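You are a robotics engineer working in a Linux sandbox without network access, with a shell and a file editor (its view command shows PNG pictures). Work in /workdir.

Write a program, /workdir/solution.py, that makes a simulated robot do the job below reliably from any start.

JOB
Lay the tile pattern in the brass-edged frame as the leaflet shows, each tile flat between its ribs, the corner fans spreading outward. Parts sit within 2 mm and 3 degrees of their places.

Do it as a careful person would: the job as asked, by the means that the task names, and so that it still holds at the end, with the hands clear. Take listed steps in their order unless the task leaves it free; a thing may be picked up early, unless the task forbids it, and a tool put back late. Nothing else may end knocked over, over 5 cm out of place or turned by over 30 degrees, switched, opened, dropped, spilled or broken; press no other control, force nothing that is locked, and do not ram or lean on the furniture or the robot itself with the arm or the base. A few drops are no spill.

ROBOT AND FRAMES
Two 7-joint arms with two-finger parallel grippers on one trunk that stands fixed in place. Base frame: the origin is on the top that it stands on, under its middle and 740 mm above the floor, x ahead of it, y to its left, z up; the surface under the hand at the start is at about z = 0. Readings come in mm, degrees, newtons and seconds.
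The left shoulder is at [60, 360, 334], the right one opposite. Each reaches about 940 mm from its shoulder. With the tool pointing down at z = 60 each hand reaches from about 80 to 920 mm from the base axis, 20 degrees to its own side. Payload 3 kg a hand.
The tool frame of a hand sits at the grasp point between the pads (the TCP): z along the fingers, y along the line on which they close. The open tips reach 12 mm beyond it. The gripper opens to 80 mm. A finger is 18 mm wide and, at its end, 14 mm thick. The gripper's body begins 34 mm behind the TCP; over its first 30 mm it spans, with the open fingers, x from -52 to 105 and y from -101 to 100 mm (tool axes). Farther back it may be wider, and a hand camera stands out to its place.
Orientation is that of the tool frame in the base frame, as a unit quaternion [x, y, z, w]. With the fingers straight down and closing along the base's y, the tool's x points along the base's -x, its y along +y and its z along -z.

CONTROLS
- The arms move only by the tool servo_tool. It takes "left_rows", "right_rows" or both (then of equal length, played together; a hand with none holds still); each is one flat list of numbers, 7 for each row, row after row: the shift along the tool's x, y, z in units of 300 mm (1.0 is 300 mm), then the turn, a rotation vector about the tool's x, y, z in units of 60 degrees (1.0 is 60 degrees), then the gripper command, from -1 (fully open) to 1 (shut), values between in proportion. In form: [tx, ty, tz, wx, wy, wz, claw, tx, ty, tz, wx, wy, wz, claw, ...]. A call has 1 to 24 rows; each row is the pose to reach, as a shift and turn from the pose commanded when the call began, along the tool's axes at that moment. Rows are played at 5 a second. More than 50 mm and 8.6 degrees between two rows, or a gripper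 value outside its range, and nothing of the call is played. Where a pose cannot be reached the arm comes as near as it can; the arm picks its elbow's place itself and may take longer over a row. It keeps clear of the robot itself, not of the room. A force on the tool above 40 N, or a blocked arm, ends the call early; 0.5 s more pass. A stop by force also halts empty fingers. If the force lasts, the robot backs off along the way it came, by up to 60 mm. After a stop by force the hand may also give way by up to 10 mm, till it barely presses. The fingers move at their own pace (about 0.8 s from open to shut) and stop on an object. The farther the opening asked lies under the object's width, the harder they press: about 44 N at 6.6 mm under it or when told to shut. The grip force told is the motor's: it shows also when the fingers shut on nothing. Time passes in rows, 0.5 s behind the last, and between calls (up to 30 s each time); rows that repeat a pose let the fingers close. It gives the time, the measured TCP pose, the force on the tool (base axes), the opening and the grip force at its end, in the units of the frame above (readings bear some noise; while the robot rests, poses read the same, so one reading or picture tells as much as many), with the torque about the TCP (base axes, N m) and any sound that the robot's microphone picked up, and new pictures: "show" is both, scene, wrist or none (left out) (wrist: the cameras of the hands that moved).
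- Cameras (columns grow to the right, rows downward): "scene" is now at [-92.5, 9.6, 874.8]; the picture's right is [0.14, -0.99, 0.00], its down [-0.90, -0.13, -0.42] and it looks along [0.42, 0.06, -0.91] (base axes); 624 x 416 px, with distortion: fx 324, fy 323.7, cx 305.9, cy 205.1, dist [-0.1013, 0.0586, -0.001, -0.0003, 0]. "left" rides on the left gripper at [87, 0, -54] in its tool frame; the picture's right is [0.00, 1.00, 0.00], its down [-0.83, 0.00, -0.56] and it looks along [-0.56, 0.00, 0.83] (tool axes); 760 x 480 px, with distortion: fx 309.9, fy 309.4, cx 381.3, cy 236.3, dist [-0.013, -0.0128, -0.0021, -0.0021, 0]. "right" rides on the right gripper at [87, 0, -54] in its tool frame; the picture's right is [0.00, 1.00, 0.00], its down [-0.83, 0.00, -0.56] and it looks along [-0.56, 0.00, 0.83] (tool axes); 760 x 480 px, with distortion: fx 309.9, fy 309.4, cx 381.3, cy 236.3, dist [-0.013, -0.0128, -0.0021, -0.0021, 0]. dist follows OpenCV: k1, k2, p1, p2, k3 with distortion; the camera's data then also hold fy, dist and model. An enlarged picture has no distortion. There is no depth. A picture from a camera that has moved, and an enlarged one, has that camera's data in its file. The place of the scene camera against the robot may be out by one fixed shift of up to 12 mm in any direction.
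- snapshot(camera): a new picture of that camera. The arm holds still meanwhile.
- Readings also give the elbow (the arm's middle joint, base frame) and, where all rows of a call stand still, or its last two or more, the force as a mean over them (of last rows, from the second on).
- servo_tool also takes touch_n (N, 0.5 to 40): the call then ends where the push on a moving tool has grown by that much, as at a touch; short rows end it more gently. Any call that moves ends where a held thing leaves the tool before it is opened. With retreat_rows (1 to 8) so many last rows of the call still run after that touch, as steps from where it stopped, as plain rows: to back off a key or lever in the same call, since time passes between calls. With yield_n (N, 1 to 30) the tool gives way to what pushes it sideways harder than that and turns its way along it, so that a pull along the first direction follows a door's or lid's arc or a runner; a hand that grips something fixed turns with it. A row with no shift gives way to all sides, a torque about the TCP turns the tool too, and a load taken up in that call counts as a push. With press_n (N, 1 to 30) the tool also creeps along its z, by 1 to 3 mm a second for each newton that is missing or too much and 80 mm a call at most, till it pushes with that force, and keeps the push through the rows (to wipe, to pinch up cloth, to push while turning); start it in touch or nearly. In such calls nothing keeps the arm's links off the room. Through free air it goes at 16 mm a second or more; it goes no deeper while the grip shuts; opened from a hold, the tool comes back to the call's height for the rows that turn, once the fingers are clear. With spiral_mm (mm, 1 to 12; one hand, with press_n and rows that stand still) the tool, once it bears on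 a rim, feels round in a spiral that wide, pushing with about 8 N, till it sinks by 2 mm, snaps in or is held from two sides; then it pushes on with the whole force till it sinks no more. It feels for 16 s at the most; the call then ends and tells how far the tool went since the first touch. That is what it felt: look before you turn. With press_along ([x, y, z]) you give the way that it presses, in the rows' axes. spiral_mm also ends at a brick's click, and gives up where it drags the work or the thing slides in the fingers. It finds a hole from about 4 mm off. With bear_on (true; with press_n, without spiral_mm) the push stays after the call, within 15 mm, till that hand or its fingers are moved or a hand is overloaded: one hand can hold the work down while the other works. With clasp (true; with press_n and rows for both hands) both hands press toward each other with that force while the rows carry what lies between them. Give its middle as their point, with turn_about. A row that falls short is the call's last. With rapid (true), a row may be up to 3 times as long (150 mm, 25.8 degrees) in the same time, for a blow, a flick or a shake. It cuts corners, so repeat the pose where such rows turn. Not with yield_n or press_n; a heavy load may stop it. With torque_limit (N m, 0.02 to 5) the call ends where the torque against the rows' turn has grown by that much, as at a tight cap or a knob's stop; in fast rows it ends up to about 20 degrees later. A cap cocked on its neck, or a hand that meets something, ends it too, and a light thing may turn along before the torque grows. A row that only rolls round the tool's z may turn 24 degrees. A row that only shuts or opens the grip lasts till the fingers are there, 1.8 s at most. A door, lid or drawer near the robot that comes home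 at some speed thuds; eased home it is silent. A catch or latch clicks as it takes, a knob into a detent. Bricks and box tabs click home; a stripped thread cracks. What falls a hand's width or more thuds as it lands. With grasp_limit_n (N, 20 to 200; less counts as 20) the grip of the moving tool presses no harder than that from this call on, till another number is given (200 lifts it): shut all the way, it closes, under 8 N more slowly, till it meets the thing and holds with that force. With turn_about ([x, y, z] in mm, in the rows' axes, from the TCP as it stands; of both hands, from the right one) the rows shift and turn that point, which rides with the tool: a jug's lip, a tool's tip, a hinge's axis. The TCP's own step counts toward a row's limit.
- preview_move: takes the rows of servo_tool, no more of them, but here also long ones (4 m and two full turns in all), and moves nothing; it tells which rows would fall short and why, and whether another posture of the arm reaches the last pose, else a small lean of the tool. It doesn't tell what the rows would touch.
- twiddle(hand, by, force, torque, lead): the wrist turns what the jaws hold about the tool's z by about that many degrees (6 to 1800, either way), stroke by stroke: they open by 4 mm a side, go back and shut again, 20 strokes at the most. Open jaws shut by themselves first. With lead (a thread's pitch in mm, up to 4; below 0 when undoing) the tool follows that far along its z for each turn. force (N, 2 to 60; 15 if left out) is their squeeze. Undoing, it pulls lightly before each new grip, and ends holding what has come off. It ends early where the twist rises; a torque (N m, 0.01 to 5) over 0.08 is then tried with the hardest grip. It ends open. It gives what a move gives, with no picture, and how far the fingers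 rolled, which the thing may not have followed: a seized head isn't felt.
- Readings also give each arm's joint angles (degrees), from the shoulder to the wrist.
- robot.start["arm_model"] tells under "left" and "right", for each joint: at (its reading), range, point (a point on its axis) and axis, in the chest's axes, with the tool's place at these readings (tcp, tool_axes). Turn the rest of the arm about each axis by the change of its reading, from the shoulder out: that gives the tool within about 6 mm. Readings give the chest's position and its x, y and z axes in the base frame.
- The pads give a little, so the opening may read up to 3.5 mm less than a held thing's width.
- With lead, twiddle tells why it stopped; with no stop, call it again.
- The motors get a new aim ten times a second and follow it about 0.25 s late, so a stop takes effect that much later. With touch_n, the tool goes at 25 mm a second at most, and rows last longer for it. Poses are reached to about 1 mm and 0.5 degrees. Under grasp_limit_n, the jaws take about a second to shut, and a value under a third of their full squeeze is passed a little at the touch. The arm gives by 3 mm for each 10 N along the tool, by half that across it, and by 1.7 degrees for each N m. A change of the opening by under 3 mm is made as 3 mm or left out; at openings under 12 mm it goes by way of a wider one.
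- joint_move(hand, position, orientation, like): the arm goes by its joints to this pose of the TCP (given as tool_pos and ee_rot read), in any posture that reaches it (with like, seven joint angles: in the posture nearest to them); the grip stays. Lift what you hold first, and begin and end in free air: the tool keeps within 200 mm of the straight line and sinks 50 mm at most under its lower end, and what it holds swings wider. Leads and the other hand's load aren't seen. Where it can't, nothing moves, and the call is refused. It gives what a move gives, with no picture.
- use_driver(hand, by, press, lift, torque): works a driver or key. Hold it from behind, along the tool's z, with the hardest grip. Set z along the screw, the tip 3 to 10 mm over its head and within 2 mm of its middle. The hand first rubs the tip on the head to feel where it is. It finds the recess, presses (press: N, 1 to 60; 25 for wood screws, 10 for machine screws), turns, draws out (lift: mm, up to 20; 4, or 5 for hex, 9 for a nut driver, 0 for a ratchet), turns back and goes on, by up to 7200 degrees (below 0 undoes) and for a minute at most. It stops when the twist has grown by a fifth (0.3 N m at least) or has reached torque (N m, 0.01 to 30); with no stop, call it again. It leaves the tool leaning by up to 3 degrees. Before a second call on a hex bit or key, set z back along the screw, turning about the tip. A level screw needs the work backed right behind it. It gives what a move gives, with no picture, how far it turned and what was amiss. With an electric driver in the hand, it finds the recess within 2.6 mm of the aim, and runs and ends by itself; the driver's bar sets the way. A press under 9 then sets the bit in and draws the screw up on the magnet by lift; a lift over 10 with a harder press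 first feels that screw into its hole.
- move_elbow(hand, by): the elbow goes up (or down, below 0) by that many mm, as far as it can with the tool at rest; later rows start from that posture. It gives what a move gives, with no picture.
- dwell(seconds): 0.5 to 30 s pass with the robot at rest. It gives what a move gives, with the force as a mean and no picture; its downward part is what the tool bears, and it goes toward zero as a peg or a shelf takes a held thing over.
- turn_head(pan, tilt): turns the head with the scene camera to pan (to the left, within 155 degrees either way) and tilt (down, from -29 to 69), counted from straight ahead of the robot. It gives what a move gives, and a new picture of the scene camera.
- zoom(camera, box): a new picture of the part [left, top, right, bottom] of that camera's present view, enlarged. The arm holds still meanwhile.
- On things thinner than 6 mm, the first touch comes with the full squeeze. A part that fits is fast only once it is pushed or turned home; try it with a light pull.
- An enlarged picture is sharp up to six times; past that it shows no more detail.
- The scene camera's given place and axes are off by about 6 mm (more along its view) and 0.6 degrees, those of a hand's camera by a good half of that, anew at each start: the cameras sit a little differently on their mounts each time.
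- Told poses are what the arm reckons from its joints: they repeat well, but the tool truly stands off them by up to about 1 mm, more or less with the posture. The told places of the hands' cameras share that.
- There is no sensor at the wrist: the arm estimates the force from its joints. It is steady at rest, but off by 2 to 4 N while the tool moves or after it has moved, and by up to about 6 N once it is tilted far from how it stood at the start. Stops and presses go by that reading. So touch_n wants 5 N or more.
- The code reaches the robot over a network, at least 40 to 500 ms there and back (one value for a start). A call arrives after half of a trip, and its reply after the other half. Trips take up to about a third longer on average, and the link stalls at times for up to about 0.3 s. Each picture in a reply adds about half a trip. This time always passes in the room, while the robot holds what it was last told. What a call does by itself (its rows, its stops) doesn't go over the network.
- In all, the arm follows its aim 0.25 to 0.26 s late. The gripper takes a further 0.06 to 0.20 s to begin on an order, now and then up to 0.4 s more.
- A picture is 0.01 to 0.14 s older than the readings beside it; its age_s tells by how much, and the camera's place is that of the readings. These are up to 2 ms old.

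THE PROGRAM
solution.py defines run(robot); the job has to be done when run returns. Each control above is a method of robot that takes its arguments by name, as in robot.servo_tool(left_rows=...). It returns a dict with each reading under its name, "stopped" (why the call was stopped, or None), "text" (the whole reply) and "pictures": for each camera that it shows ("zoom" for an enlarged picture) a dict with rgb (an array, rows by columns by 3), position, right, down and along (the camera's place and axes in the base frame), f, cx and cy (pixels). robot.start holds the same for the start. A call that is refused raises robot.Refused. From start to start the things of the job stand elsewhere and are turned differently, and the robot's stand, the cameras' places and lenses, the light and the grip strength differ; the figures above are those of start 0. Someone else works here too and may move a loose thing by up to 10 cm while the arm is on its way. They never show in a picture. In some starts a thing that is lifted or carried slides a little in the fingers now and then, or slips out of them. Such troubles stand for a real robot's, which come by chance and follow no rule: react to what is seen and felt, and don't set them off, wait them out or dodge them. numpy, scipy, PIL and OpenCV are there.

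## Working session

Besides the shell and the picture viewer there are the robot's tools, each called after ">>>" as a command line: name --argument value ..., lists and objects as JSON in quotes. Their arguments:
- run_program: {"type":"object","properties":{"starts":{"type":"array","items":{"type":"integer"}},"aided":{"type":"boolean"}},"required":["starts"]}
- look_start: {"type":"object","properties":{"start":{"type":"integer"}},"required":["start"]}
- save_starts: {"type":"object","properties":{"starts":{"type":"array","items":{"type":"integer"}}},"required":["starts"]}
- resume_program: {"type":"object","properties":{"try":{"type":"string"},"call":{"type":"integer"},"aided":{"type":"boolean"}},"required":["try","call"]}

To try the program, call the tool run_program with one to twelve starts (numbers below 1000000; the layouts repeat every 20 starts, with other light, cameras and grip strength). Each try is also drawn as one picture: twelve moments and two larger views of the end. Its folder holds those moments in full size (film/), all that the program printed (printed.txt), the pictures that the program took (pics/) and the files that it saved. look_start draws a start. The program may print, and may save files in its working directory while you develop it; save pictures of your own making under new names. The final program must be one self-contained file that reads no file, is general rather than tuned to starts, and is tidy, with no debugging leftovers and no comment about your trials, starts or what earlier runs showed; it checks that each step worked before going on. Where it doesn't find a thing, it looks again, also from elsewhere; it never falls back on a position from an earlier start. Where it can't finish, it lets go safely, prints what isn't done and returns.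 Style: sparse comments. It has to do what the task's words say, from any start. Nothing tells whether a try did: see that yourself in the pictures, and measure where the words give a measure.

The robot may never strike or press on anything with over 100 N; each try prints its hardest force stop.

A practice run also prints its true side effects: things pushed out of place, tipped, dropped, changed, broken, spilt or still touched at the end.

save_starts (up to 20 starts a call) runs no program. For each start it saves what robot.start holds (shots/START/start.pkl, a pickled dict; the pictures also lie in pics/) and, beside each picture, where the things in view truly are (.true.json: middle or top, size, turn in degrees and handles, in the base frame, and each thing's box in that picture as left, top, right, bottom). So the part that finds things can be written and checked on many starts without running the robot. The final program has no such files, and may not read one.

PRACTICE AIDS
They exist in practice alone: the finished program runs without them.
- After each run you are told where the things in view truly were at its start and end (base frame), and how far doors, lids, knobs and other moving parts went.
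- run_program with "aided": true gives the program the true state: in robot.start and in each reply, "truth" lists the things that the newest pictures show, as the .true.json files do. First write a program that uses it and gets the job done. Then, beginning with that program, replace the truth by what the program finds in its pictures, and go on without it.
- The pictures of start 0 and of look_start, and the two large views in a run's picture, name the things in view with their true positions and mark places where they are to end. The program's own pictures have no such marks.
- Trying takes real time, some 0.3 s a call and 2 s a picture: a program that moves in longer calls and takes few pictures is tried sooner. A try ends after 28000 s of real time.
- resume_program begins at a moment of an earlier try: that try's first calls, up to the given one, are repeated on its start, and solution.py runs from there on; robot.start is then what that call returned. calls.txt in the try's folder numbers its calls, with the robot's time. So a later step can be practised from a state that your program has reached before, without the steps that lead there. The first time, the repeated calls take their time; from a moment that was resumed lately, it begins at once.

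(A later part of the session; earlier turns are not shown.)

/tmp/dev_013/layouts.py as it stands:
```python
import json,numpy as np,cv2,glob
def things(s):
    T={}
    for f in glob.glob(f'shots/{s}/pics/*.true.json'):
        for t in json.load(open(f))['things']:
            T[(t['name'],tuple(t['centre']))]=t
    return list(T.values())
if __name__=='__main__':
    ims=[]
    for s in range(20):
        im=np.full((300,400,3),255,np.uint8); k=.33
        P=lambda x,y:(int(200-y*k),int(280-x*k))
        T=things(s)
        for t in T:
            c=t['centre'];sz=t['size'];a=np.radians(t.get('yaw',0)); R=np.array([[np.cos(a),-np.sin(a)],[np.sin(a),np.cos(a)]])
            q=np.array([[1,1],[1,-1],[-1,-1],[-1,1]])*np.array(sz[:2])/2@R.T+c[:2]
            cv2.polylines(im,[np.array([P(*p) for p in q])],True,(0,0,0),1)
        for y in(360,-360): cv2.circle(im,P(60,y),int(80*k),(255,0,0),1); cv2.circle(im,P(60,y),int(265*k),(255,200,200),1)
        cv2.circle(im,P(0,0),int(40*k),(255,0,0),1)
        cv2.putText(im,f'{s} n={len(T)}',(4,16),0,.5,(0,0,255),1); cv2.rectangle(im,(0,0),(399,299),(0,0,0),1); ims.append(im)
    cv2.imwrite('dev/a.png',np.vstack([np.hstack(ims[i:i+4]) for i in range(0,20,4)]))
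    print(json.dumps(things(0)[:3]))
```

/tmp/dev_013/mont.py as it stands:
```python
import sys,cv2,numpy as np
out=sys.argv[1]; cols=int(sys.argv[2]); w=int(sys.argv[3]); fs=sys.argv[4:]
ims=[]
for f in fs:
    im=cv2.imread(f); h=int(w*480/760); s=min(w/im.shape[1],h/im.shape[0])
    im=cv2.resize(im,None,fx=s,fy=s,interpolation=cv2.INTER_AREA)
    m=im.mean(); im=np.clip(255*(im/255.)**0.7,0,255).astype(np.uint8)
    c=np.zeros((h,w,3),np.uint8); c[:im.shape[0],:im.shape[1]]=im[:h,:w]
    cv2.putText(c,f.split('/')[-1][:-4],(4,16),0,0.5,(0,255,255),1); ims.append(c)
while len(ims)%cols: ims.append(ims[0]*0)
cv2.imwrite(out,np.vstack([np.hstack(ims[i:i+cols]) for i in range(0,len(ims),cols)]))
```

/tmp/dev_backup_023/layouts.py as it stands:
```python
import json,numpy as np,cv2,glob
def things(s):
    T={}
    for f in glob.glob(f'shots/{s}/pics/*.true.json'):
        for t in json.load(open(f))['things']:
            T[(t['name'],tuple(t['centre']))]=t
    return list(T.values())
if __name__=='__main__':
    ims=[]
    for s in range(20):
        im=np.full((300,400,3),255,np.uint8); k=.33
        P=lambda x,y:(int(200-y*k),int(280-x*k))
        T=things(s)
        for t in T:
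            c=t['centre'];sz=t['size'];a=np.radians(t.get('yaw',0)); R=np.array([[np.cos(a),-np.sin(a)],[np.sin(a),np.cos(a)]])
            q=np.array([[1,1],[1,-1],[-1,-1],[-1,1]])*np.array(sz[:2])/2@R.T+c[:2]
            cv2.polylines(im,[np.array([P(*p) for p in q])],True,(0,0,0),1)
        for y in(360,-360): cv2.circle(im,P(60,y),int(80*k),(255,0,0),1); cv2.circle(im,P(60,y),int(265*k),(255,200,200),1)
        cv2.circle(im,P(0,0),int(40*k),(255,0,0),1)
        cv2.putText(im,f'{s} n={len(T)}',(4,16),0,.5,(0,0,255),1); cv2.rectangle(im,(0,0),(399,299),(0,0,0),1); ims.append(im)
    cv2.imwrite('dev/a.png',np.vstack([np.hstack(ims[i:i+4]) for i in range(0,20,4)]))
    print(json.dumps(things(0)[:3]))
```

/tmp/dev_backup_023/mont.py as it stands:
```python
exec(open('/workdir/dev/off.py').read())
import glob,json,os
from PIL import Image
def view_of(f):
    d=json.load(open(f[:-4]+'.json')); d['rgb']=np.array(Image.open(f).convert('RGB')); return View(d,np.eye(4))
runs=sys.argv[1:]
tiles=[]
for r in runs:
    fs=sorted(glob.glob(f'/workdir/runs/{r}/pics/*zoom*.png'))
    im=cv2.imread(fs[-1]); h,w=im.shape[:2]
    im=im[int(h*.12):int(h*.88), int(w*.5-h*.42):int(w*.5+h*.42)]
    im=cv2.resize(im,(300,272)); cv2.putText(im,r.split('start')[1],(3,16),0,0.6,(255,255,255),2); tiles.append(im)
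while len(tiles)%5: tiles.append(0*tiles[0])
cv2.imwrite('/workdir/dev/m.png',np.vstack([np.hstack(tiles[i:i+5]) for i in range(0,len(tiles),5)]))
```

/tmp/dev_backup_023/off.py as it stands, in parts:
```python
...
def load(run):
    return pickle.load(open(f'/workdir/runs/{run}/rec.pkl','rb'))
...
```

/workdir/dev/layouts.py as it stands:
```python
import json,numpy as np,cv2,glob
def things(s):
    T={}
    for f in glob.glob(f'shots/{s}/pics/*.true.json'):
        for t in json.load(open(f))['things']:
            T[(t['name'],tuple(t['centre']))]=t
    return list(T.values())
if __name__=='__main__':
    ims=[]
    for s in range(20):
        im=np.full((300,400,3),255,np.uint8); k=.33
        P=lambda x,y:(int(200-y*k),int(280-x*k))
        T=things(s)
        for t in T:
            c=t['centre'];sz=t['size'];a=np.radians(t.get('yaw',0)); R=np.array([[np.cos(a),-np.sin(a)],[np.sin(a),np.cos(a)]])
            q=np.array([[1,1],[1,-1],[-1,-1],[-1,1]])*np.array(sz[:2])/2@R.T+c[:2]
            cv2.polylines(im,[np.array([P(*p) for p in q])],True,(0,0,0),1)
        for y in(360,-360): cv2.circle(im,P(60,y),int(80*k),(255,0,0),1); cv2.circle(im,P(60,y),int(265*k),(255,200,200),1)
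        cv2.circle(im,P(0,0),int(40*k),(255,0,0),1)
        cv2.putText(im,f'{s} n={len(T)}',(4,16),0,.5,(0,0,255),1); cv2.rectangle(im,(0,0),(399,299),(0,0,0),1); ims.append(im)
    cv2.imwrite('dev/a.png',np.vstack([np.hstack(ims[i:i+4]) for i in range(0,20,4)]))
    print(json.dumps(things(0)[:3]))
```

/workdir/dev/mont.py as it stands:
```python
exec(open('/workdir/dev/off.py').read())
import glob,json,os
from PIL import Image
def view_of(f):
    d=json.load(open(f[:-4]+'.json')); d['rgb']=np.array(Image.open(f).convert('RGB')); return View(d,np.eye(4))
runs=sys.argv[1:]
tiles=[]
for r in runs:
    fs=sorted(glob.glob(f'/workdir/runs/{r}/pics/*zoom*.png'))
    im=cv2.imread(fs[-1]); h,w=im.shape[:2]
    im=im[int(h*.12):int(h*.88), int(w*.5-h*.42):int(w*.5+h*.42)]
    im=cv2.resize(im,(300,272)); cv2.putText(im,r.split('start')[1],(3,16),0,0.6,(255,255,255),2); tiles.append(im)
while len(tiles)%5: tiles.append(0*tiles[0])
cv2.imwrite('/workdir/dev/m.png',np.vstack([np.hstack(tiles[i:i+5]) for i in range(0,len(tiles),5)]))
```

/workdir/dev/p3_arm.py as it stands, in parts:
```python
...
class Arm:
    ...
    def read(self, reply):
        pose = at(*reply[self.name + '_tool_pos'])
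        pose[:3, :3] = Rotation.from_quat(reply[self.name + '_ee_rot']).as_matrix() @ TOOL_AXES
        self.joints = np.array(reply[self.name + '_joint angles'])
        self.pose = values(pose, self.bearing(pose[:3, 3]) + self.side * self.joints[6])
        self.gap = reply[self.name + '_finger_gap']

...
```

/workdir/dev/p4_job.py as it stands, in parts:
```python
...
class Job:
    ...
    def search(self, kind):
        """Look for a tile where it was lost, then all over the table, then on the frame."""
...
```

>>> run_program --starts '[1200,1201,1202,1203,1204,1205,1206,1207,1208,1209]'

```text
start 1200: the program ran to its end; ended at 686 s after 510 calls; force stops 1, the hardest at 40 N; side effects: none; picture: runs/026_start1200/film.png
truly, at the start (base frame, mm): flower tile middle [385.0, 229.0, 6.0], turned -138.0 degrees; oblong tile middle [199.0, 280.0, 6.0], turned -74.0 degrees; border tile middle [203.0, 367.0, 6.0], turned 7.0 degrees; corner tile middle [360.0, -139.0, 6.0], turned -79.0 degrees; oblong tile middle [123.0, -53.0, 6.0], turned -84.0 degrees; border tile middle [354.0, 428.0, 6.0], turned -58.0 degrees; corner tile middle [362.0, -200.0, 6.0], turned 38.0 degrees; oblong tile middle [282.0, -146.0, 6.0], turned -62.0 degrees; border tile middle [327.0, -277.0, 6.0], turned -7.0 degrees; corner tile middle [449.0, 379.0, 6.0], turned -102.0 degrees; oblong tile middle [292.0, 237.0, 6.0], turned -77.0 degrees; border tile middle [357.0, -358.0, 6.0], turned 14.0 degrees; corner tile middle [433.0, -223.0, 6.0], turned 81.0 degrees; leaflet middle [547.0, 42.0, 133.0], turned -90.0 degrees
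truly, at the end (base frame, mm): flower tile middle [305.0, 49.0, 18.0], turned 179.0 degrees; oblong tile middle [261.0, 73.0, 18.0], turned -90.0 degrees; border tile middle [387.0, 50.0, 18.0], turned -90.0 degrees; corner tile middle [387.0, -32.0, 18.0], turned -90.0 degrees; oblong tile middle [327.0, 93.0, 18.0], turned 0.0 degrees; border tile middle [223.0, 51.0, 18.0], turned -90.0 degrees; corner tile middle [222.0, 132.0, 18.0], turned 90.0 degrees; oblong tile middle [349.0, 27.0, 18.0], turned -90.0 degrees; border tile middle [305.0, -31.0, 18.0], turned 0.0 degrees; corner tile middle [222.0, -32.0, 18.0], turned -180.0 degrees; oblong tile middle [283.0, 6.0, 18.0], turned 0.0 degrees; border tile middle [306.0, 132.0, 18.0], turned 0.0 degrees; corner tile middle [388.0, 133.0, 18.0], turned 0.0 degrees

start 1201: the program ran to its end; ended at 945 s after 596 calls; force stops 1, the hardest at 40 N; side effects: none; picture: runs/026_start1201/film.png
truly, at the start (base frame, mm): flower tile middle [413.0, 344.0, 6.0], turned -122.0 degrees; oblong tile middle [180.0, 363.0, 6.0], turned -59.0 degrees; border tile middle [318.0, 486.0, 6.0], turned 12.0 degrees; corner tile middle [342.0, -53.0, 6.0], turned -156.0 degrees; oblong tile middle [131.0, 31.0, 6.0], turned 118.0 degrees; border tile middle [389.0, 579.0, 6.0], turned 28.0 degrees; corner tile middle [451.0, -118.0, 6.0], turned -4.0 degrees; oblong tile middle [238.0, -45.0, 6.0], turned -115.0 degrees; border tile middle [235.0, -182.0, 6.0], turned -6.0 degrees; corner tile middle [485.0, 460.0, 6.0], turned -120.0 degrees; oblong tile middle [307.0, 400.0, 6.0], turned 161.0 degrees; border tile middle [322.0, -261.0, 6.0], turned -9.0 degrees; corner tile middle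 [315.0, -107.0, 6.0], turned 72.0 degrees; leaflet middle [554.0, 150.0, 133.0], turned -90.0 degrees
truly, at the end (base frame, mm): flower tile middle [305.0, 151.0, 18.0], turned -91.0 degrees; oblong tile middle [261.0, 173.0, 18.0], turned -90.0 degrees; border tile middle [223.0, 150.0, 18.0], turned 90.0 degrees; corner tile middle [223.0, 68.0, 18.0], turned -179.0 degrees; oblong tile middle [283.0, 107.0, 18.0], turned 180.0 degrees; border tile middle [305.0, 67.0, 18.0], turned 0.0 degrees; corner tile middle [387.0, 232.0, 18.0], turned 1.0 degrees; oblong tile middle [349.0, 128.0, 18.0], turned -90.0 degrees; border tile middle [387.0, 149.0, 18.0], turned -90.0 degrees; corner tile middle [387.0, 68.0, 18.0], turned -90.0 degrees; oblong tile middle [327.0, 194.0, 18.0], turned -180.0 degrees; border tile middle [306.0, 232.0, 18.0], turned 0.0 degrees; corner tile middle [222.0, 232.0, 18.0], turned 90.0 degrees

start 1202: the program ran to its end; ended at 1057 s after 625 calls; force stops 0; side effects: none; picture: runs/026_start1202/film.png
truly, at the start (base frame, mm): flower tile middle [431.0, 372.0, 6.0], turned -116.0 degrees; oblong tile middle [246.0, 368.0, 6.0], turned -111.0 degrees; border tile middle [394.0, 454.0, 6.0], turned -3.0 degrees; corner tile middle [492.0, -24.0, 6.0], turned -59.0 degrees; oblong tile middle [364.0, -58.0, 6.0], turned -94.0 degrees; border tile middle [318.0, 566.0, 6.0], turned 29.0 degrees; corner tile middle [546.0, -102.0, 6.0], turned 35.0 degrees; oblong tile middle [429.0, -57.0, 6.0], turned -91.0 degrees; border tile middle [402.0, -169.0, 6.0], turned -10.0 degrees; corner tile middle [544.0, 449.0, 6.0], turned 179.0 degrees; oblong tile middle [342.0, 358.0, 6.0], turned -110.0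 degrees; border tile middle [390.0, -252.0, 6.0], turned 19.0 degrees; corner tile middle [525.0, -153.0, 6.0], turned -89.0 degrees; leaflet middle [654.0, 150.0, 133.0], turned -90.0 degrees
truly, at the end (base frame, mm): flower tile middle [405.0, 150.0, 18.0], turned -90.0 degrees; oblong tile middle [361.0, 171.0, 18.0], turned -90.0 degrees; border tile middle [323.0, 150.0, 18.0], turned -90.0 degrees; corner tile middle [323.0, 232.0, 18.0], turned 90.0 degrees; oblong tile middle [383.0, 107.0, 18.0], turned -180.0 degrees; border tile middle [487.0, 150.0, 18.0], turned -91.0 degrees; corner tile middle [487.0, 232.0, 18.0], turned 0.0 degrees; oblong tile middle [448.0, 128.0, 18.0], turned -90.0 degrees; border tile middle [406.0, 232.0, 18.0], turned 0.0 degrees; corner tile middle [323.0, 68.0, 18.0], turned 180.0 degrees; oblong tile middle [428.0, 194.0, 18.0], turned -180.0 degrees; border tile middle [405.0, 68.0, 18.0], turned 0.0 degrees; corner tile middle [487.0, 68.0, 18.0], turned -90.0 degrees
Trying again: the cream tile is not where it was
Trying again: the corner tile does not lie flat

start 1203: the program ran to its end; ended at 753 s after 472 calls; force stops 1, the hardest at 40 N; side effects: none; picture: runs/026_start1203/film.png
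truly, at the start (base frame, mm): flower tile middle [473.0, 253.0, 6.0], turned -91.0 degrees; oblong tile middle [294.0, 182.0, 6.0], turned -70.0 degrees; border tile middle [358.0, 307.0, 6.0], turned 12.0 degrees; corner tile middle [511.0, -173.0, 6.0], turned -74.0 degrees; oblong tile middle [304.0, -196.0, 6.0], turned -149.0 degrees; border tile middle [314.0, 375.0, 6.0], turned -174.0 degrees; corner tile middle [517.0, -285.0, 6.0], turned -13.0 degrees; oblong tile middle [410.0, -254.0, 6.0], turned -106.0 degrees; border tile middle [317.0, -353.0, 6.0], turned 1.0 degrees; corner tile middle [619.0, 275.0, 6.0], turned -109.0 degrees; oblong tile middle [413.0, 208.0, 6.0], turned -93.0 degrees; border tile middle [399.0, -403.0, 6.0], turned 1.0 degrees; corner tile middle [597.0, -294.0, 6.0], turned 67.0 degrees; leaflet middle [654.0, 0.0, 133.0], turned -90.0 degrees
truly, at the end (base frame, mm): flower tile middle [406.0, 0.0, 18.0], turned -90.0 degrees; oblong tile middle [450.0, -23.0, 18.0], turned -90.0 degrees; border tile middle [405.0, 82.0, 18.0], turned 0.0 degrees; corner tile middle [487.0, 81.0, 18.0], turned 0.0 degrees; oblong tile middle [383.0, -44.0, 18.0], turned 180.0 degrees; border tile middle [487.0, 0.0, 18.0], turned -90.0 degrees; corner tile middle [487.0, -81.0, 18.0], turned -90.0 degrees; oblong tile middle [362.0, 23.0, 18.0], turned -90.0 degrees; border tile middle [323.0, 0.0, 18.0], turned -90.0 degrees; corner tile middle [322.0, -82.0, 18.0], turned -180.0 degrees; oblong tile middle [427.0, 44.0, 18.0], turned 0.0 degrees; border tile middle [405.0, -82.0, 18.0], turned 0.0 degrees; corner tile middle [323.0, 83.0, 18.0], turned 90.0 degrees

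start 1204: the program ran to its end; ended at 694 s after 445 calls; force stops 0; side effects: none; picture: runs/026_start1204/film.png
truly, at the start (base frame, mm): flower tile middle [458.0, 236.0, 6.0], turned 33.0 degrees; oblong tile middle [262.0, 260.0, 6.0], turned -93.0 degrees; border tile middle [430.0, 359.0, 6.0], turned -7.0 degrees; corner tile middle [511.0, -152.0, 6.0], turned -83.0 degrees; oblong tile middle [259.0, -176.0, 6.0], turned 100.0 degrees; border tile middle [394.0, 462.0, 6.0], turned 6.0 degrees; corner tile middle [571.0, -195.0, 6.0], turned 7.0 degrees; oblong tile middle [408.0, -174.0, 6.0], turned -88.0 degrees; border tile middle [438.0, -297.0, 6.0], turned -3.0 degrees; corner tile middle [435.0, 304.0, 6.0], turned -78.0 degrees; oblong tile middle [348.0, 235.0, 6.0], turned -105.0 degrees; border tile middle [324.0, -377.0, 6.0], turned 19.0 degrees; corner tile middle [541.0, -308.0, 6.0], turned 123.0 degrees; leaflet middle [654.0, 50.0, 133.0], turned -90.0 degrees
truly, at the end (base frame, mm): flower tile middle [406.0, 50.0, 18.0], turned -1.0 degrees; oblong tile middle [449.0, 28.0, 18.0], turned -89.0 degrees; border tile middle [405.0, -32.0, 18.0], turned 0.0 degrees; corner tile middle [488.0, 132.0, 18.0], turned 0.0 degrees; oblong tile middle [427.0, 93.0, 18.0], turned -180.0 degrees; border tile middle [406.0, 132.0, 18.0], turned 0.0 degrees; corner tile middle [323.0, -31.0, 18.0], turned 180.0 degrees; oblong tile middle [362.0, 72.0, 18.0], turned -90.0 degrees; border tile middle [324.0, 51.0, 18.0], turned 90.0 degrees; corner tile middle [487.0, -32.0, 18.0], turned -89.0 degrees; oblong tile middle [383.0, 6.0, 18.0], turned -179.0 degrees; border tile middle [486.0, 50.0, 18.0],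 turned 90.0 degrees; corner tile middle [323.0, 131.0, 18.0], turned 90.0 degrees

start 1205: the program ran to its end; ended at 655 s after 482 calls; force stops 1, the hardest at 40 N; side effects: none; picture: runs/026_start1205/film.png
truly, at the start (base frame, mm): flower tile middle [499.0, 225.0, 6.0], turned 139.0 degrees; oblong tile middle [256.0, 283.0, 6.0], turned -58.0 degrees; border tile middle [391.0, 387.0, 6.0], turned -5.0 degrees; corner tile middle [470.0, -172.0, 6.0], turned -77.0 degrees; oblong tile middle [245.0, -148.0, 6.0], turned -90.0 degrees; border tile middle [339.0, 453.0, 6.0], turned -2.0 degrees; corner tile middle [515.0, -221.0, 6.0], turned 9.0 degrees; oblong tile middle [333.0, -186.0, 6.0], turned -116.0 degrees; border tile middle [392.0, -271.0, 6.0], turned 8.0 degrees; corner tile middle [475.0, 310.0, 6.0], turned -72.0 degrees; oblong tile middle [409.0, 238.0, 6.0], turned -97.0 degrees; border tile middle [448.0, -371.0, 6.0], turned 7.0 degrees; corner tile middle [608.0, -276.0, 6.0], turned 45.0 degrees; leaflet middle [651.0, 22.0, 133.0], turned -90.0 degrees
truly, at the end (base frame, mm): flower tile middle [406.0, 50.0, 18.0], turned 90.0 degrees; oblong tile middle [449.0, 28.0, 18.0], turned -90.0 degrees; border tile middle [405.0, 132.0, 18.0], turned 0.0 degrees; corner tile middle [323.0, 132.0, 18.0], turned 89.0 degrees; oblong tile middle [383.0, 7.0, 18.0], turned 0.0 degrees; border tile middle [488.0, 50.0, 18.0], turned -90.0 degrees; corner tile middle [486.0, 132.0, 18.0], turned 0.0 degrees; oblong tile middle [362.0, 73.0, 18.0], turned -90.0 degrees; border tile middle [406.0, -32.0, 18.0], turned 0.0 degrees; corner tile middle [486.0, -32.0, 18.0], turned -90.0 degrees; oblong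 tile middle [427.0, 93.0, 18.0], turned 0.0 degrees; border tile middle [323.0, 51.0, 18.0], turned 90.0 degrees; corner tile middle [322.0, -31.0, 18.0], turned -180.0 degrees
Trying again: the corner tile does not lie flat

start 1206: the program ran to its end; ended at 654 s after 442 calls; force stops 1, the hardest at 40 N; side effects: none; picture: runs/026_start1206/film.png
truly, at the start (base frame, mm): flower tile middle [477.0, 226.0, 6.0], turned -84.0 degrees; oblong tile middle [240.0, 179.0, 6.0], turned -85.0 degrees; border tile middle [408.0, 363.0, 6.0], turned 2.0 degrees; corner tile middle [446.0, -184.0, 6.0], turned 15.0 degrees; oblong tile middle [229.0, -139.0, 6.0], turned -127.0 degrees; border tile middle [458.0, 483.0, 6.0], turned -22.0 degrees; corner tile middle [515.0, -226.0, 6.0], turned -3.0 degrees; oblong tile middle [351.0, -148.0, 6.0], turned -110.0 degrees; border tile middle [373.0, -265.0, 6.0], turned -2.0 degrees; corner tile middle [588.0, 333.0, 6.0], turned -60.0 degrees; oblong tile middle [378.0, 250.0, 6.0], turned -104.0 degrees; border tile middle [409.0, -322.0, 6.0], turned 6.0 degrees; corner tile middle [519.0, -277.0, 6.0], turned 88.0 degrees; leaflet middle [647.0, 45.0, 133.0], turned -90.0 degrees
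truly, at the end (base frame, mm): flower tile middle [405.0, 51.0, 18.0], turned -90.0 degrees; oblong tile middle [449.0, 27.0, 18.0], turned -90.0 degrees; border tile middle [405.0, 132.0, 18.0], turned 0.0 degrees; corner tile middle [486.0, 132.0, 18.0], turned 0.0 degrees; oblong tile middle [383.0, 7.0, 18.0], turned 180.0 degrees; border tile middle [405.0, -32.0, 18.0], turned 0.0 degrees; corner tile middle [487.0, -32.0, 18.0], turned -89.0 degrees; oblong tile middle [361.0, 73.0, 18.0], turned -90.0 degrees; border tile middle [323.0, 51.0, 18.0], turned 90.0 degrees; corner tile middle [323.0, -33.0, 18.0], turned 180.0 degrees; oblong tile middle [427.0, 94.0, 18.0], turned -180.0 degrees; border tile middle [487.0, 51.0, 18.0], turned 90.0 degrees; corner tile middle [322.0, 132.0, 18.0], turned 90.0 degrees
Trying again: the flower tile is not where it was

start 1207: the program ran to its end; ended at 729 s after 523 calls; force stops 0; side effects: none; picture: runs/026_start1207/film.png
truly, at the start (base frame, mm): flower tile middle [470.0, 115.0, 6.0], turned 77.0 degrees; oblong tile middle [246.0, 71.0, 6.0], turned -99.0 degrees; border tile middle [411.0, 299.0, 6.0], turned 1.0 degrees; corner tile middle [493.0, -222.0, 6.0], turned -15.0 degrees; oblong tile middle [217.0, -244.0, 6.0], turned -101.0 degrees; border tile middle [479.0, 358.0, 6.0], turned -11.0 degrees; corner tile middle [596.0, -310.0, 6.0], turned -94.0 degrees; oblong tile middle [426.0, -280.0, 6.0], turned -77.0 degrees; border tile middle [286.0, -361.0, 6.0], turned -16.0 degrees; corner tile middle [572.0, 216.0, 6.0], turned -89.0 degrees; oblong tile middle [410.0, 203.0, 6.0], turned -102.0 degrees; border tile middle [352.0, -456.0, 6.0], turned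 -27.0 degrees; corner tile middle [660.0, -318.0, 6.0], turned 68.0 degrees; leaflet middle [654.0, -50.0, 133.0], turned -90.0 degrees
truly, at the end (base frame, mm): flower tile middle [404.0, -50.0, 18.0], turned 90.0 degrees; oblong tile middle [449.0, -73.0, 18.0], turned -90.0 degrees; border tile middle [406.0, 31.0, 18.0], turned 0.0 degrees; corner tile middle [487.0, 32.0, 18.0], turned 1.0 degrees; oblong tile middle [427.0, -7.0, 18.0], turned 180.0 degrees; border tile middle [405.0, -133.0, 18.0], turned 0.0 degrees; corner tile middle [488.0, -131.0, 18.0], turned -90.0 degrees; oblong tile middle [361.0, -28.0, 18.0], turned -90.0 degrees; border tile middle [488.0, -51.0, 18.0], turned 90.0 degrees; corner tile middle [323.0, -132.0, 18.0], turned 180.0 degrees; oblong tile middle [383.0, -94.0, 18.0], turned 180.0 degrees; border tile middle [324.0, -49.0, 18.0], turned -90.0 degrees; corner tile middle [323.0, 33.0, 18.0], turned 90.0 degrees

start 1208: the program ran to its end; ended at 740 s after 451 calls; force stops 0; side effects: none; picture: runs/026_start1208/film.png
truly, at the start (base frame, mm): flower tile middle [436.0, 227.0, 6.0], turned -60.0 degrees; oblong tile middle [259.0, 224.0, 6.0], turned -104.0 degrees; border tile middle [422.0, 366.0, 6.0], turned 161.0 degrees; corner tile middle [513.0, -114.0, 6.0], turned -106.0 degrees; oblong tile middle [358.0, -198.0, 6.0], turned -77.0 degrees; border tile middle [494.0, 472.0, 6.0], turned 40.0 degrees; corner tile middle [547.0, -216.0, 6.0], turned 52.0 degrees; oblong tile middle [433.0, -161.0, 6.0], turned -77.0 degrees; border tile middle [409.0, -292.0, 6.0], turned -10.0 degrees; corner tile middle [537.0, 383.0, 6.0], turned 83.0 degrees; oblong tile middle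 [338.0, 238.0, 6.0], turned -106.0 degrees; border tile middle [360.0, -395.0, 6.0], turned -19.0 degrees; corner tile middle [604.0, -250.0, 6.0], turned 84.0 degrees; leaflet middle [654.0, 50.0, 133.0], turned -90.0 degrees
truly, at the end (base frame, mm): flower tile middle [406.0, 49.0, 18.0], turned -90.0 degrees; oblong tile middle [449.0, 29.0, 18.0], turned -90.0 degrees; border tile middle [406.0, 132.0, 18.0], turned 180.0 degrees; corner tile middle [488.0, -32.0, 18.0], turned -90.0 degrees; oblong tile middle [384.0, 6.0, 18.0], turned 0.0 degrees; border tile middle [323.0, 50.0, 18.0], turned 90.0 degrees; corner tile middle [486.0, 132.0, 18.0], turned 0.0 degrees; oblong tile middle [361.0, 72.0, 18.0], turned -90.0 degrees; border tile middle [405.0, -32.0, 18.0], turned 0.0 degrees; corner tile middle [323.0, 132.0, 18.0], turned 90.0 degrees; oblong tile middle [428.0, 93.0, 18.0], turned 180.0 degrees; border tile middle [487.0, 51.0, 18.0], turned -90.0 degrees; corner tile middle [323.0, -32.0, 18.0], turned -180.0 degrees
Trying again: the corner tile is not where it was

start 1209: the program ran to its end; ended at 811 s after 527 calls; force stops 0; side effects: none; picture: runs/026_start1209/film.png
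truly, at the start (base frame, mm): flower tile middle [507.0, 268.0, 6.0], turned -85.0 degrees; oblong tile middle [278.0, 324.0, 6.0], turned -82.0 degrees; border tile middle [399.0, 427.0, 6.0], turned 2.0 degrees; corner tile middle [497.0, -62.0, 6.0], turned -90.0 degrees; oblong tile middle [229.0, -59.0, 6.0], turned -127.0 degrees; border tile middle [367.0, 500.0, 6.0], turned 7.0 degrees; corner tile middle [478.0, -223.0, 6.0], turned -13.0 degrees; oblong tile middle [428.0, -104.0, 6.0], turned -103.0 degrees; border tile middle [377.0, -214.0, 6.0], turned 3.0 degrees; corner tile middle [555.0, 351.0, 6.0], turned -78.0 degrees; oblong tile middle [417.0, 290.0, 6.0], turned -114.0 degrees; border tile middle [321.0, -266.0, 6.0], turned -3.0 degrees; corner tile middle [530.0, -243.0, 6.0], turned 117.0 degrees; leaflet middle [654.0, 100.0, 133.0], turned -90.0 degrees
truly, at the end (base frame, mm): flower tile middle [406.0, 100.0, 18.0], turned -90.0 degrees; oblong tile middle [448.0, 78.0, 18.0], turned -90.0 degrees; border tile middle [406.0, 18.0, 18.0], turned 0.0 degrees; corner tile middle [487.0, 182.0, 18.0], turned -1.0 degrees; oblong tile middle [382.0, 57.0, 18.0], turned 180.0 degrees; border tile middle [405.0, 182.0, 18.0], turned 0.0 degrees; corner tile middle [487.0, 18.0, 18.0], turned -90.0 degrees; oblong tile middle [361.0, 122.0, 18.0], turned -90.0 degrees; border tile middle [323.0, 101.0, 18.0], turned 90.0 degrees; corner tile middle [323.0, 19.0, 18.0], turned -180.0 degrees; oblong tile middle [427.0, 144.0, 18.0], turned -179.0 degrees; border tile middle [488.0, 100.0, 18.0], turned 90.0 degrees; corner tile middle [322.0, 182.0, 18.0], turned 90.0 degrees
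Trying again: the fingers missed the green tile
```

```bash
cd /workdir; python3 dev/mont.py $(cd runs; ls -d 026_*) ; head -3 runs/026_start1205/calls.txt; grep -n "press_n" runs/026_start1205/calls.txt | head; grep -n -i "40 N\|limit" runs/026_start120*/calls.txt | head
```

```text
1 4.4 s servo_tool
2 8.5 s servo_tool
3 9.7 s turn_head
```

View /workdir/dev/m.png

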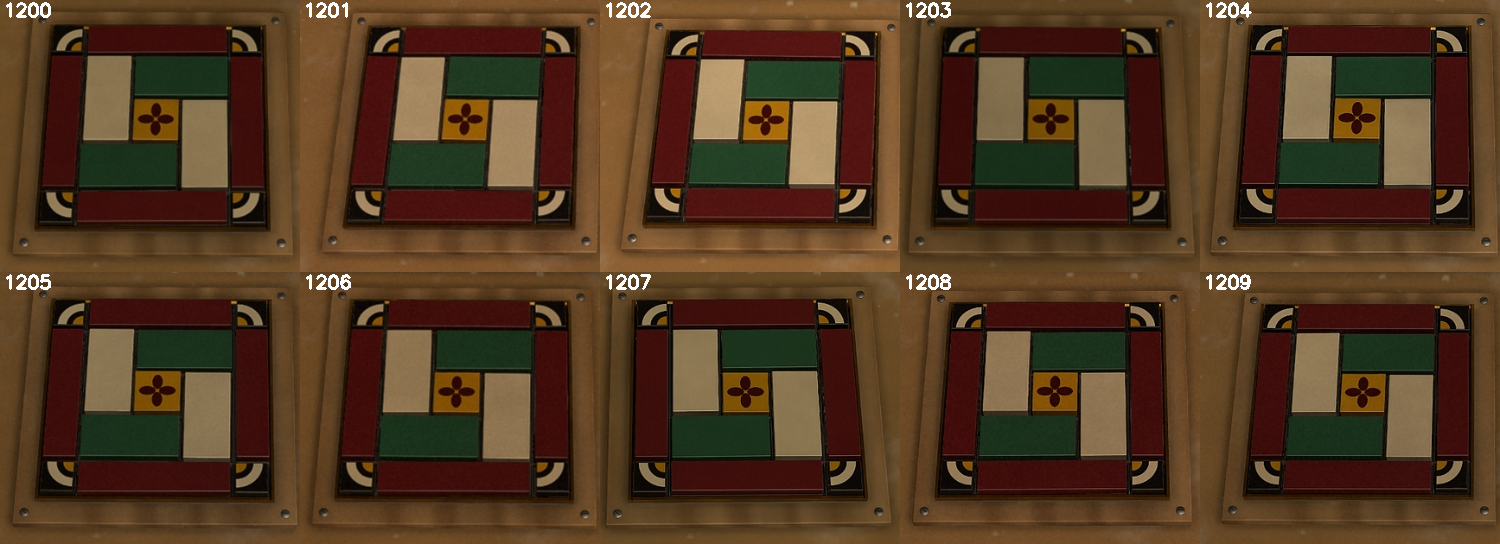

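```bash
cd /workdir; for s in 1205 1202; do ls runs/026_start$s/pics | grep png | sort -n | tail -36 | sed 's/.png//' | tr '\n' ' '; echo; done
```

```text
229_zoom 233_zoom 249_zoom 254_zoom 258_zoom 278_zoom 283_zoom 287_zoom 303_zoom 309_zoom 313_zoom 330_zoom 337_zoom 341_zoom 355_zoom 360_zoom 364_zoom 388_zoom 393_zoom 398_zoom 416_zoom 421_zoom 426_zoom 439_zoom 444_zoom 450_zoom 472_right 475_right 478_right 481_right 485_zoom 491_zoom 502_zoom 507_zoom 511_zoom 530_zoom 
506_zoom 511_zoom 525_zoom 530_zoom 534_zoom 550_right 553_right 556_right 559_right 565_zoom 566_zoom 567_zoom 568_zoom 571_left 576_right 581_left 586_right 592_left 597_right 602_left 607_right 612_left 619_right 622_right 625_right 628_right 631_right 635_right 638_right 641_right 645_right 661_left 664_left 667_left 670_left 682_zoom 
```

```bash
cd /workdir; python3 - <<'E'
import cv2, numpy as np
fs=['026_start1205/pics/'+n for n in ('444_zoom','450_zoom','475_right','481_right')]+['026_start1202/pics/'+n for n in ('530_zoom','534_zoom','550_right','556_right','559_right','566_zoom','645_right','664_left')]
ims=[]
for f in fs:
    im=cv2.resize(cv2.imread('runs/'+f+'.png'),(456,288),interpolation=cv2.INTER_AREA); im=np.clip(im*1.3,0,255).astype(np.uint8)
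    cv2.putText(im,f[9:].replace('/pics/',' '),(5,20),0,.6,(0,255,255),2); ims.append(im)
cv2.imwrite('dev/a.png',np.vstack([np.hstack(ims[i:i+4]) for i in range(0,12,4)]))
E
sed -n '400,430p' runs/026_start1205/calls.txt | tr '\n' ';'; echo; sed -n '480,510p' runs/026_start1202/calls.txt | tr '\n' ';'
```

```text
400 538.3 s zoom;401 539.6 s servo_tool;402 539.7 s preview_move;403 544.5 s servo_tool;404 545.4 s servo_tool;405 545.5 s zoom;406 546.9 s servo_tool;407 549.1 s servo_tool;408 550.7 s servo_tool;409 551.6 s servo_tool;410 552.6 s servo_tool;411 554.3 s servo_tool;412 555.8 s servo_tool;413 557.1 s servo_tool;414 559.9 s servo_tool;415 560.8 s servo_tool;416 562.7 s servo_tool;417 564.5 s servo_tool;418 565.8 s servo_tool;419 566.7 s servo_tool;420 568.9 s servo_tool;421 570.5 s servo_tool;422 571.5 s servo_tool;423 571.5 s preview_move;424 576.3 s servo_tool;425 578.2 s servo_tool;426 578.3 s snapshot;427 578.4 s preview_move;428 581.0 s servo_tool;429 581.0 s snapshot;430 581.1 s preview_move;
480 783.0 s servo_tool;481 783.4 s preview_move;482 787.5 s servo_tool;483 787.8 s zoom;484 789.8 s servo_tool;485 791.1 s servo_tool;486 792.4 s servo_tool;487 793.6 s servo_tool;488 794.9 s servo_tool;489 797.9 s servo_tool;490 799.7 s servo_tool;491 801.0 s servo_tool;492 802.3 s servo_tool;493 804.3 s servo_tool;494 807.8 s servo_tool;495 809.1 s servo_tool;496 809.5 s preview_move;497 811.0 s servo_tool;498 811.3 s snapshot;499 811.9 s preview_move;500 814.8 s servo_tool;501 815.1 s snapshot;502 815.7 s preview_move;503 818.5 s servo_tool;504 818.9 s snapshot;505 819.5 s preview_move;506 822.3 s servo_tool;507 822.7 s snapshot;508 830.9 s preview_move;509 836.0 s servo_tool;510 840.4 s servo_tool;
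```

View /workdir/dev/a.png

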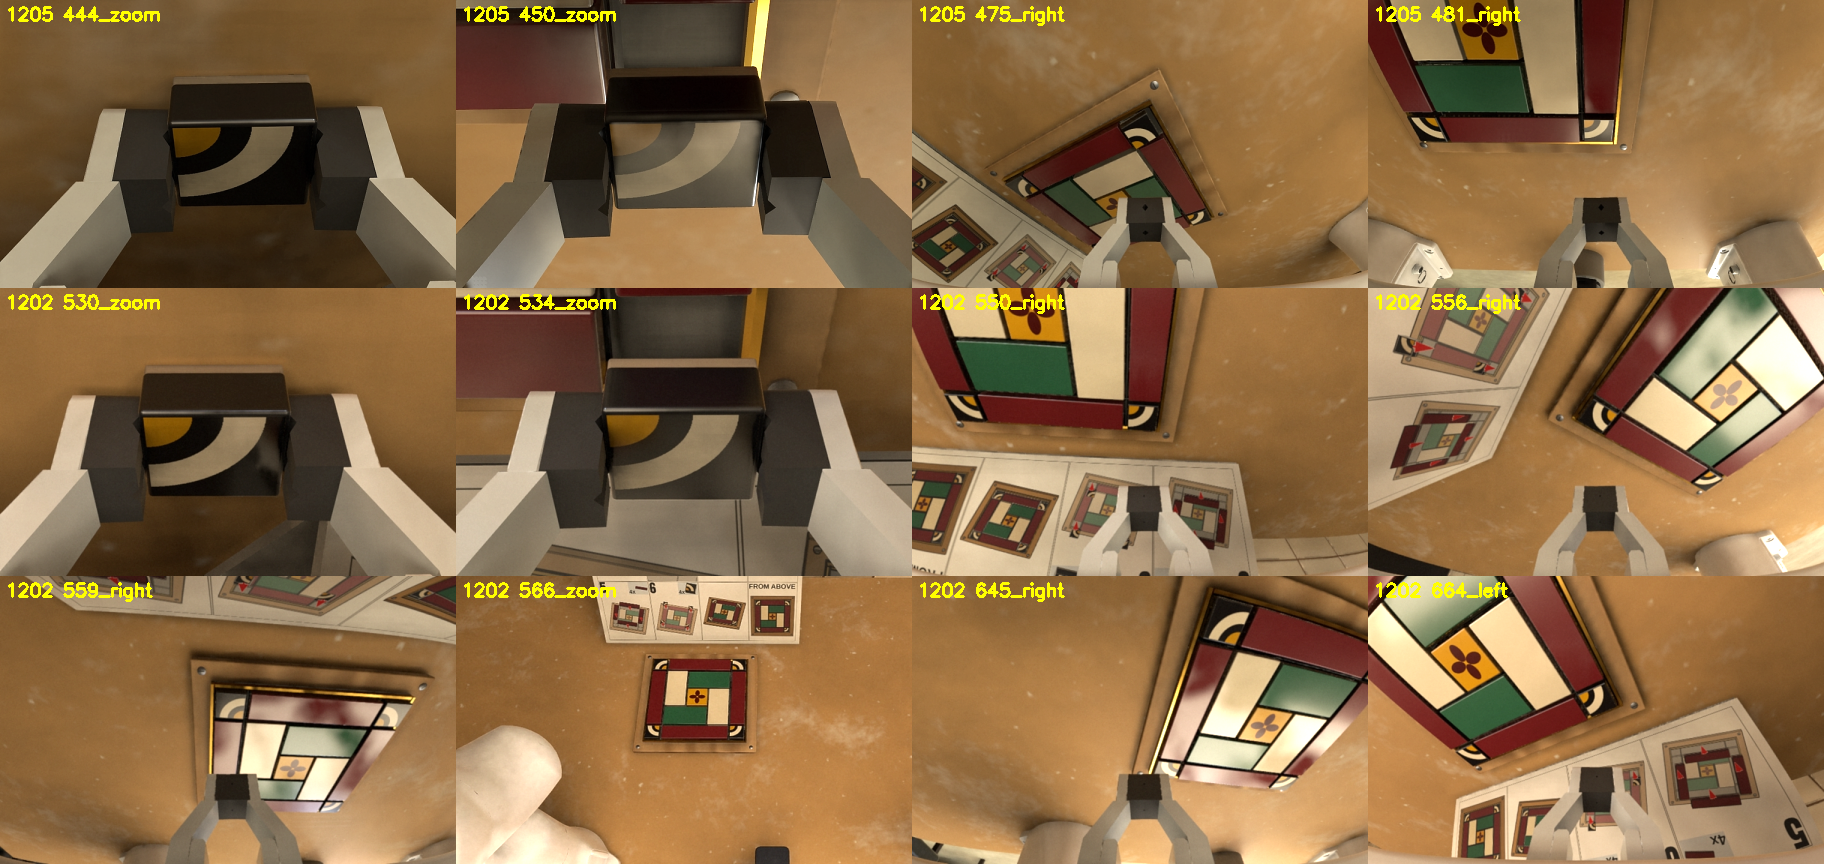

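```bash
cd /workdir; cp solution.py dev/clean_026.py; cat > solution.py <<'E'
def run(robot):
    s = robot.start
    print(s['text'][:900])
    import numpy as np
    for side in ('left', 'right'):
        if s[side + '_tool_pos'][2] < 100:
            for k in range(3):
                r = robot.servo_tool(**{side + '_rows': [0, 0, -8 / 300, 0, 0, 0, 1] * 2}, show='none')
                rows = sum([[0, 0, d / 300, 0, 0, 0, 1] for d in [3.5, 5] + list(np.arange(5.8, 12.1, 0.8))], [])
                r = robot.servo_tool(**{side + '_rows': rows}, touch_n=8, show='none')
                print(r[side + '_tool_pos'], r[side + '_force'], r['stopped'])
E
```

```text
(no output)
```

>>> resume_program --try "026_start1202" --call 494

```text
start 1202: the program ran to its end; ended at 820 s after 6 calls; force stops 0; side effects: inset corner1 is still touched; picture: runs/027_start1202/film.png
truly, at the start (base frame, mm): flower tile middle [431.0, 372.0, 6.0], turned -116.0 degrees; oblong tile middle [246.0, 368.0, 6.0], turned -111.0 degrees; border tile middle [394.0, 454.0, 6.0], turned -3.0 degrees; corner tile middle [492.0, -24.0, 6.0], turned -59.0 degrees; oblong tile middle [364.0, -58.0, 6.0], turned -94.0 degrees; border tile middle [318.0, 566.0, 6.0], turned 29.0 degrees; corner tile middle [546.0, -102.0, 6.0], turned 35.0 degrees; oblong tile middle [429.0, -57.0, 6.0], turned -91.0 degrees; border tile middle [402.0, -169.0, 6.0], turned -10.0 degrees; corner tile middle [544.0, 449.0, 6.0], turned 179.0 degrees; oblong tile middle [342.0, 358.0, 6.0], turned -110.0 degrees; border tile middle [390.0, -252.0, 6.0], turned 19.0 degrees; corner tile middle [525.0, -153.0, 6.0], turned -89.0 degrees; leaflet middle [654.0, 150.0, 133.0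], turned -90.0 degrees
truly, at the end (base frame, mm): flower tile middle [405.0, 150.0, 18.0], turned -90.0 degrees; oblong tile middle [361.0, 171.0, 18.0], turned -90.0 degrees; border tile middle [323.0, 150.0, 18.0], turned -90.0 degrees; corner tile middle [323.0, 232.0, 18.0], turned 90.0 degrees; oblong tile middle [383.0, 107.0, 18.0], turned -180.0 degrees; border tile middle [487.0, 150.0, 18.0], turned -91.0 degrees; corner tile middle [488.0, 233.0, 18.0], turned 0.0 degrees; oblong tile middle [448.0, 128.0, 18.0], turned -90.0 degrees; border tile middle [406.0, 232.0, 18.0], turned 0.0 degrees; corner tile middle [323.0, 68.0, 18.0], turned 180.0 degrees; oblong tile middle [428.0, 194.0, 18.0], turned -180.0 degrees; border tile middle [405.0, 68.0, 18.0], turned 0.0 degrees; corner tile middle [487.0, 68.0, 18.0], turned -90.0 degrees; leaflet middle [654.0, 150.0, 133.0], turned -90.0 degrees
time: 807.8
left_tool_pos: [199.4, 699.8, 299.6]
left_ee_rot: [-0.573, 0.82, -0.001, 0.0]
left_force: [-0.3, 1.4, 0.2]
left_torque: [-0.18, -0.17, 0.02]
left_finger_gap: 0.0
left_grip_force: 19.5
left_joint angles: [-51.1, -31.1, -16.2, 153.1, -9.7, 57.5, 10.2]
left_elbow: [-18.0, 300.0, 646.1]
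right_tool_pos: [487.5, 232.7, 36.6]
right_ee_rot: [0.0, 1.0, 0.0, 0.001]
right_force: [-1.3, -2.4, 7.2]
right_torque: [0.16, 0.11, 0.13]
right_finger_gap: 0.0
right_grip_force: 19.5
right_joint angles: [67.3, 57.0, -17.3, 77.6, 19.4, 48.3, 44.4]
right_elbow: [202.1, -86.0, 440.0]
right joints allow a turn about the tool's z of: [80.0, -280.0]
chest position: [0.1, 0.1, 334.0]
chest axes: [[1.0, 0.0, 0.0001], [0.0, 1.0, 0.0], [-0.0001, 0.0, 1.0]]
head pan, tilt: [0.0, 65.1]
[487.9, 232.7, 36.7] [0.1, -0.6, 1.3] stopped in row 6 (right hand): the force on the tool changed by as much as was asked; the commanded pose now lies on the row's line, as far along as the tool got
[487.1, 232.5, 36.6] [-0.4, -0.7, 2.4] stopped in row 10 (right hand): the force on the tool changed by as much as was asked; the commanded pose now lies on the row's line, as far along as the tool got
[487.4, 232.3, 36.6] [-0.6, 0.8, 0.9] stopped in row 10 (right hand): the force on the tool changed by as much as was asked; the commanded pose now lies on the row's line, as far along as the tool got
```

```bash
cd /workdir; cp dev/clean_026.py solution.py; cat runs/02[01345]*/log.txt | awk '$2=="press"{print $3}' | sort -n | uniq -c | awk '{printf "%s:%s ",$2,$1}'; echo; cat runs/02[01345]*/log.txt | awk '$2=="bed"{print $4}' | sort -n | uniq -c | awk '{printf "%s:%s ",$2,$1}'; echo; cat runs/02[01345]*/log.txt | awk '$2=="table"{print $3}' | sort -n | uniq -c | awk '{printf "%s:%s ",$2,$1}'; echo; grep -h "RETRY" runs/02[013]*/log.txt | cut -d' ' -f2- | cut -c1-90 | sort | uniq -c; python3 - <<'E'
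exec(open('/workdir/dev/off.py').read())
import os
out=[]
for run in sorted(os.listdir('runs')):
    if run[:3] not in ('020','021','023'): continue
    for r in load(run):
        if r[0]=='call' and r[3].get('touch_n')==8:
            a='left' if r[4]['left_tool_pos'][2]<r[4]['right_tool_pos'][2] else 'right'
            import re
            m=re.search(r'row (\d+)',r[4]['stopped'] or '')
            out.append((int(m.group(1)) if m else 99, r[4][a+'_force'][2]))
out=np.array(out); print(np.unique(out[:,0],return_counts=True)); print(np.percentile(out[:,1],[0,5,50,95,100]))
E
```

```text
-0.9:1 -0.8:1 -0.6:4 -0.5:11 -0.4:19 -0.3:54 -0.2:74 -0.1:94 0.0:99 0.1:57 0.2:24 0.3:10 0.4:5 0.5:3 1.9:1 2.4:1 3.9:1 4.1:3 4.2:1 4.8:1 5.2:1 
23.4:1 23.5:1 23.7:1 23.9:3 24.0:1 24.1:7 24.2:12 24.3:15 24.4:8 24.5:11 24.6:7 24.7:2 24.8:2 24.9:4 25.1:1 
-0.5:1 -0.4:1 -0.32:1 -0.3:1 -0.29:1 -0.23:1 -0.21:1 -0.2:1 -0.17:3 -0.15:1 -0.14:2 -0.12:5 -0.11:2 -0.1:3 -0.09:2 -0.08:2 -0.06:2 -0.05:1 -0.04:1 -0.03:4 -0.01:3 -0.0:2 0.0:2 0.01:10 0.02:3 0.03:8 0.04:6 0.05:3 0.06:4 0.07:3 0.08:9 0.09:5 0.1:9 0.11:10 0.12:2 0.13:6 0.14:5 0.15:5 0.16:8 0.17:2 0.18:5 0.19:4 0.2:11 0.21:12 0.22:9 0.23:5 0.24:8 0.25:3 0.26:14 0.27:5 0.28:5 0.29:5 0.3:10 0.31:9 0.32:9 0.33:4 0.34:6 0.35:4 0.36:3 0.37:2 0.38:9 0.39:5 0.4:8 0.41:11 0.42:3 0.43:6 0.44:9 0.45:7 0.46:5 0.47:10 0.48:8 0.49:5 0.5:7 0.51:6 0.52:4 0.53:2 0.54:8 0.55:7 0.56:3 0.57:8 0.58:6 0.59:7 0.6:5 0.61:2 0.62:5 0.63:4 0.64:6 0.65:2 0.66:5 0.67:2 0.68:4 0.69:4 0.7:5 0.71:3 0.72:4 0.73:4 0.74:5 0.75:5 0.76:1 0.77:4 0.78:6 0.79:2 0.8:3 0.81:3 0.82:1 0.83:3 0.84:2 0.85:3 0.87:2 0.88:1 0.89:2 0.9:4 0.91:5 0.92:3 0.93:1 0.94:1 0.95:2 0.98:2 0.99:2 1.01:3 1.02:1 1.03:2 1.04:2 1.06:1 1.07:1 1.08:1 1.14:1 1.16:1 1.21:1 1.22:1 11.94:1 11.98:1 11.99:1 12.58:1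 
      4 RETRY something is in the way of the fingers
      1 RETRY the border tile has shifted in the fingers
      1 RETRY the border tile is not where it was
      1 RETRY the corner tile is not where it was
      2 RETRY the cream tile is not where it was
      1 RETRY the fingers missed the border tile
      3 RETRY the fingers missed the corner tile
      1 RETRY the fingers missed the flower tile
      1 RETRY the flower tile is not where it was
      3 RETRY the left arm stopped: stopped in row 3 (left hand): the held thing left the tool; th
      2 RETRY the left arm stopped: stopped in row 5 (left hand): the held thing left the tool; th
      1 RETRY the left arm stopped: stopped in row 7 (left hand): the held thing left the tool; th
      1 RETRY the right arm stopped: stopped in row 1 (right hand): the arm was blocked (arm near 
      1 RETRY the right arm stopped: stopped in row 5 (right hand): the held thing left the tool; 
      1 RETRY the right arm stopped: stopped in row 7 (right hand): the held thing left the tool; 
      2 RETRY the right arm stopped: the arm fell short
(array([ 4.,  5.,  6.,  8.,  9., 10., 11., 12., 13., 14.]), array([  1,   2,   1,  18,  38, 151, 137,  43,   3,   1]))
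[-1.7  -0.73  1.2   3.2   5.3 ]
```

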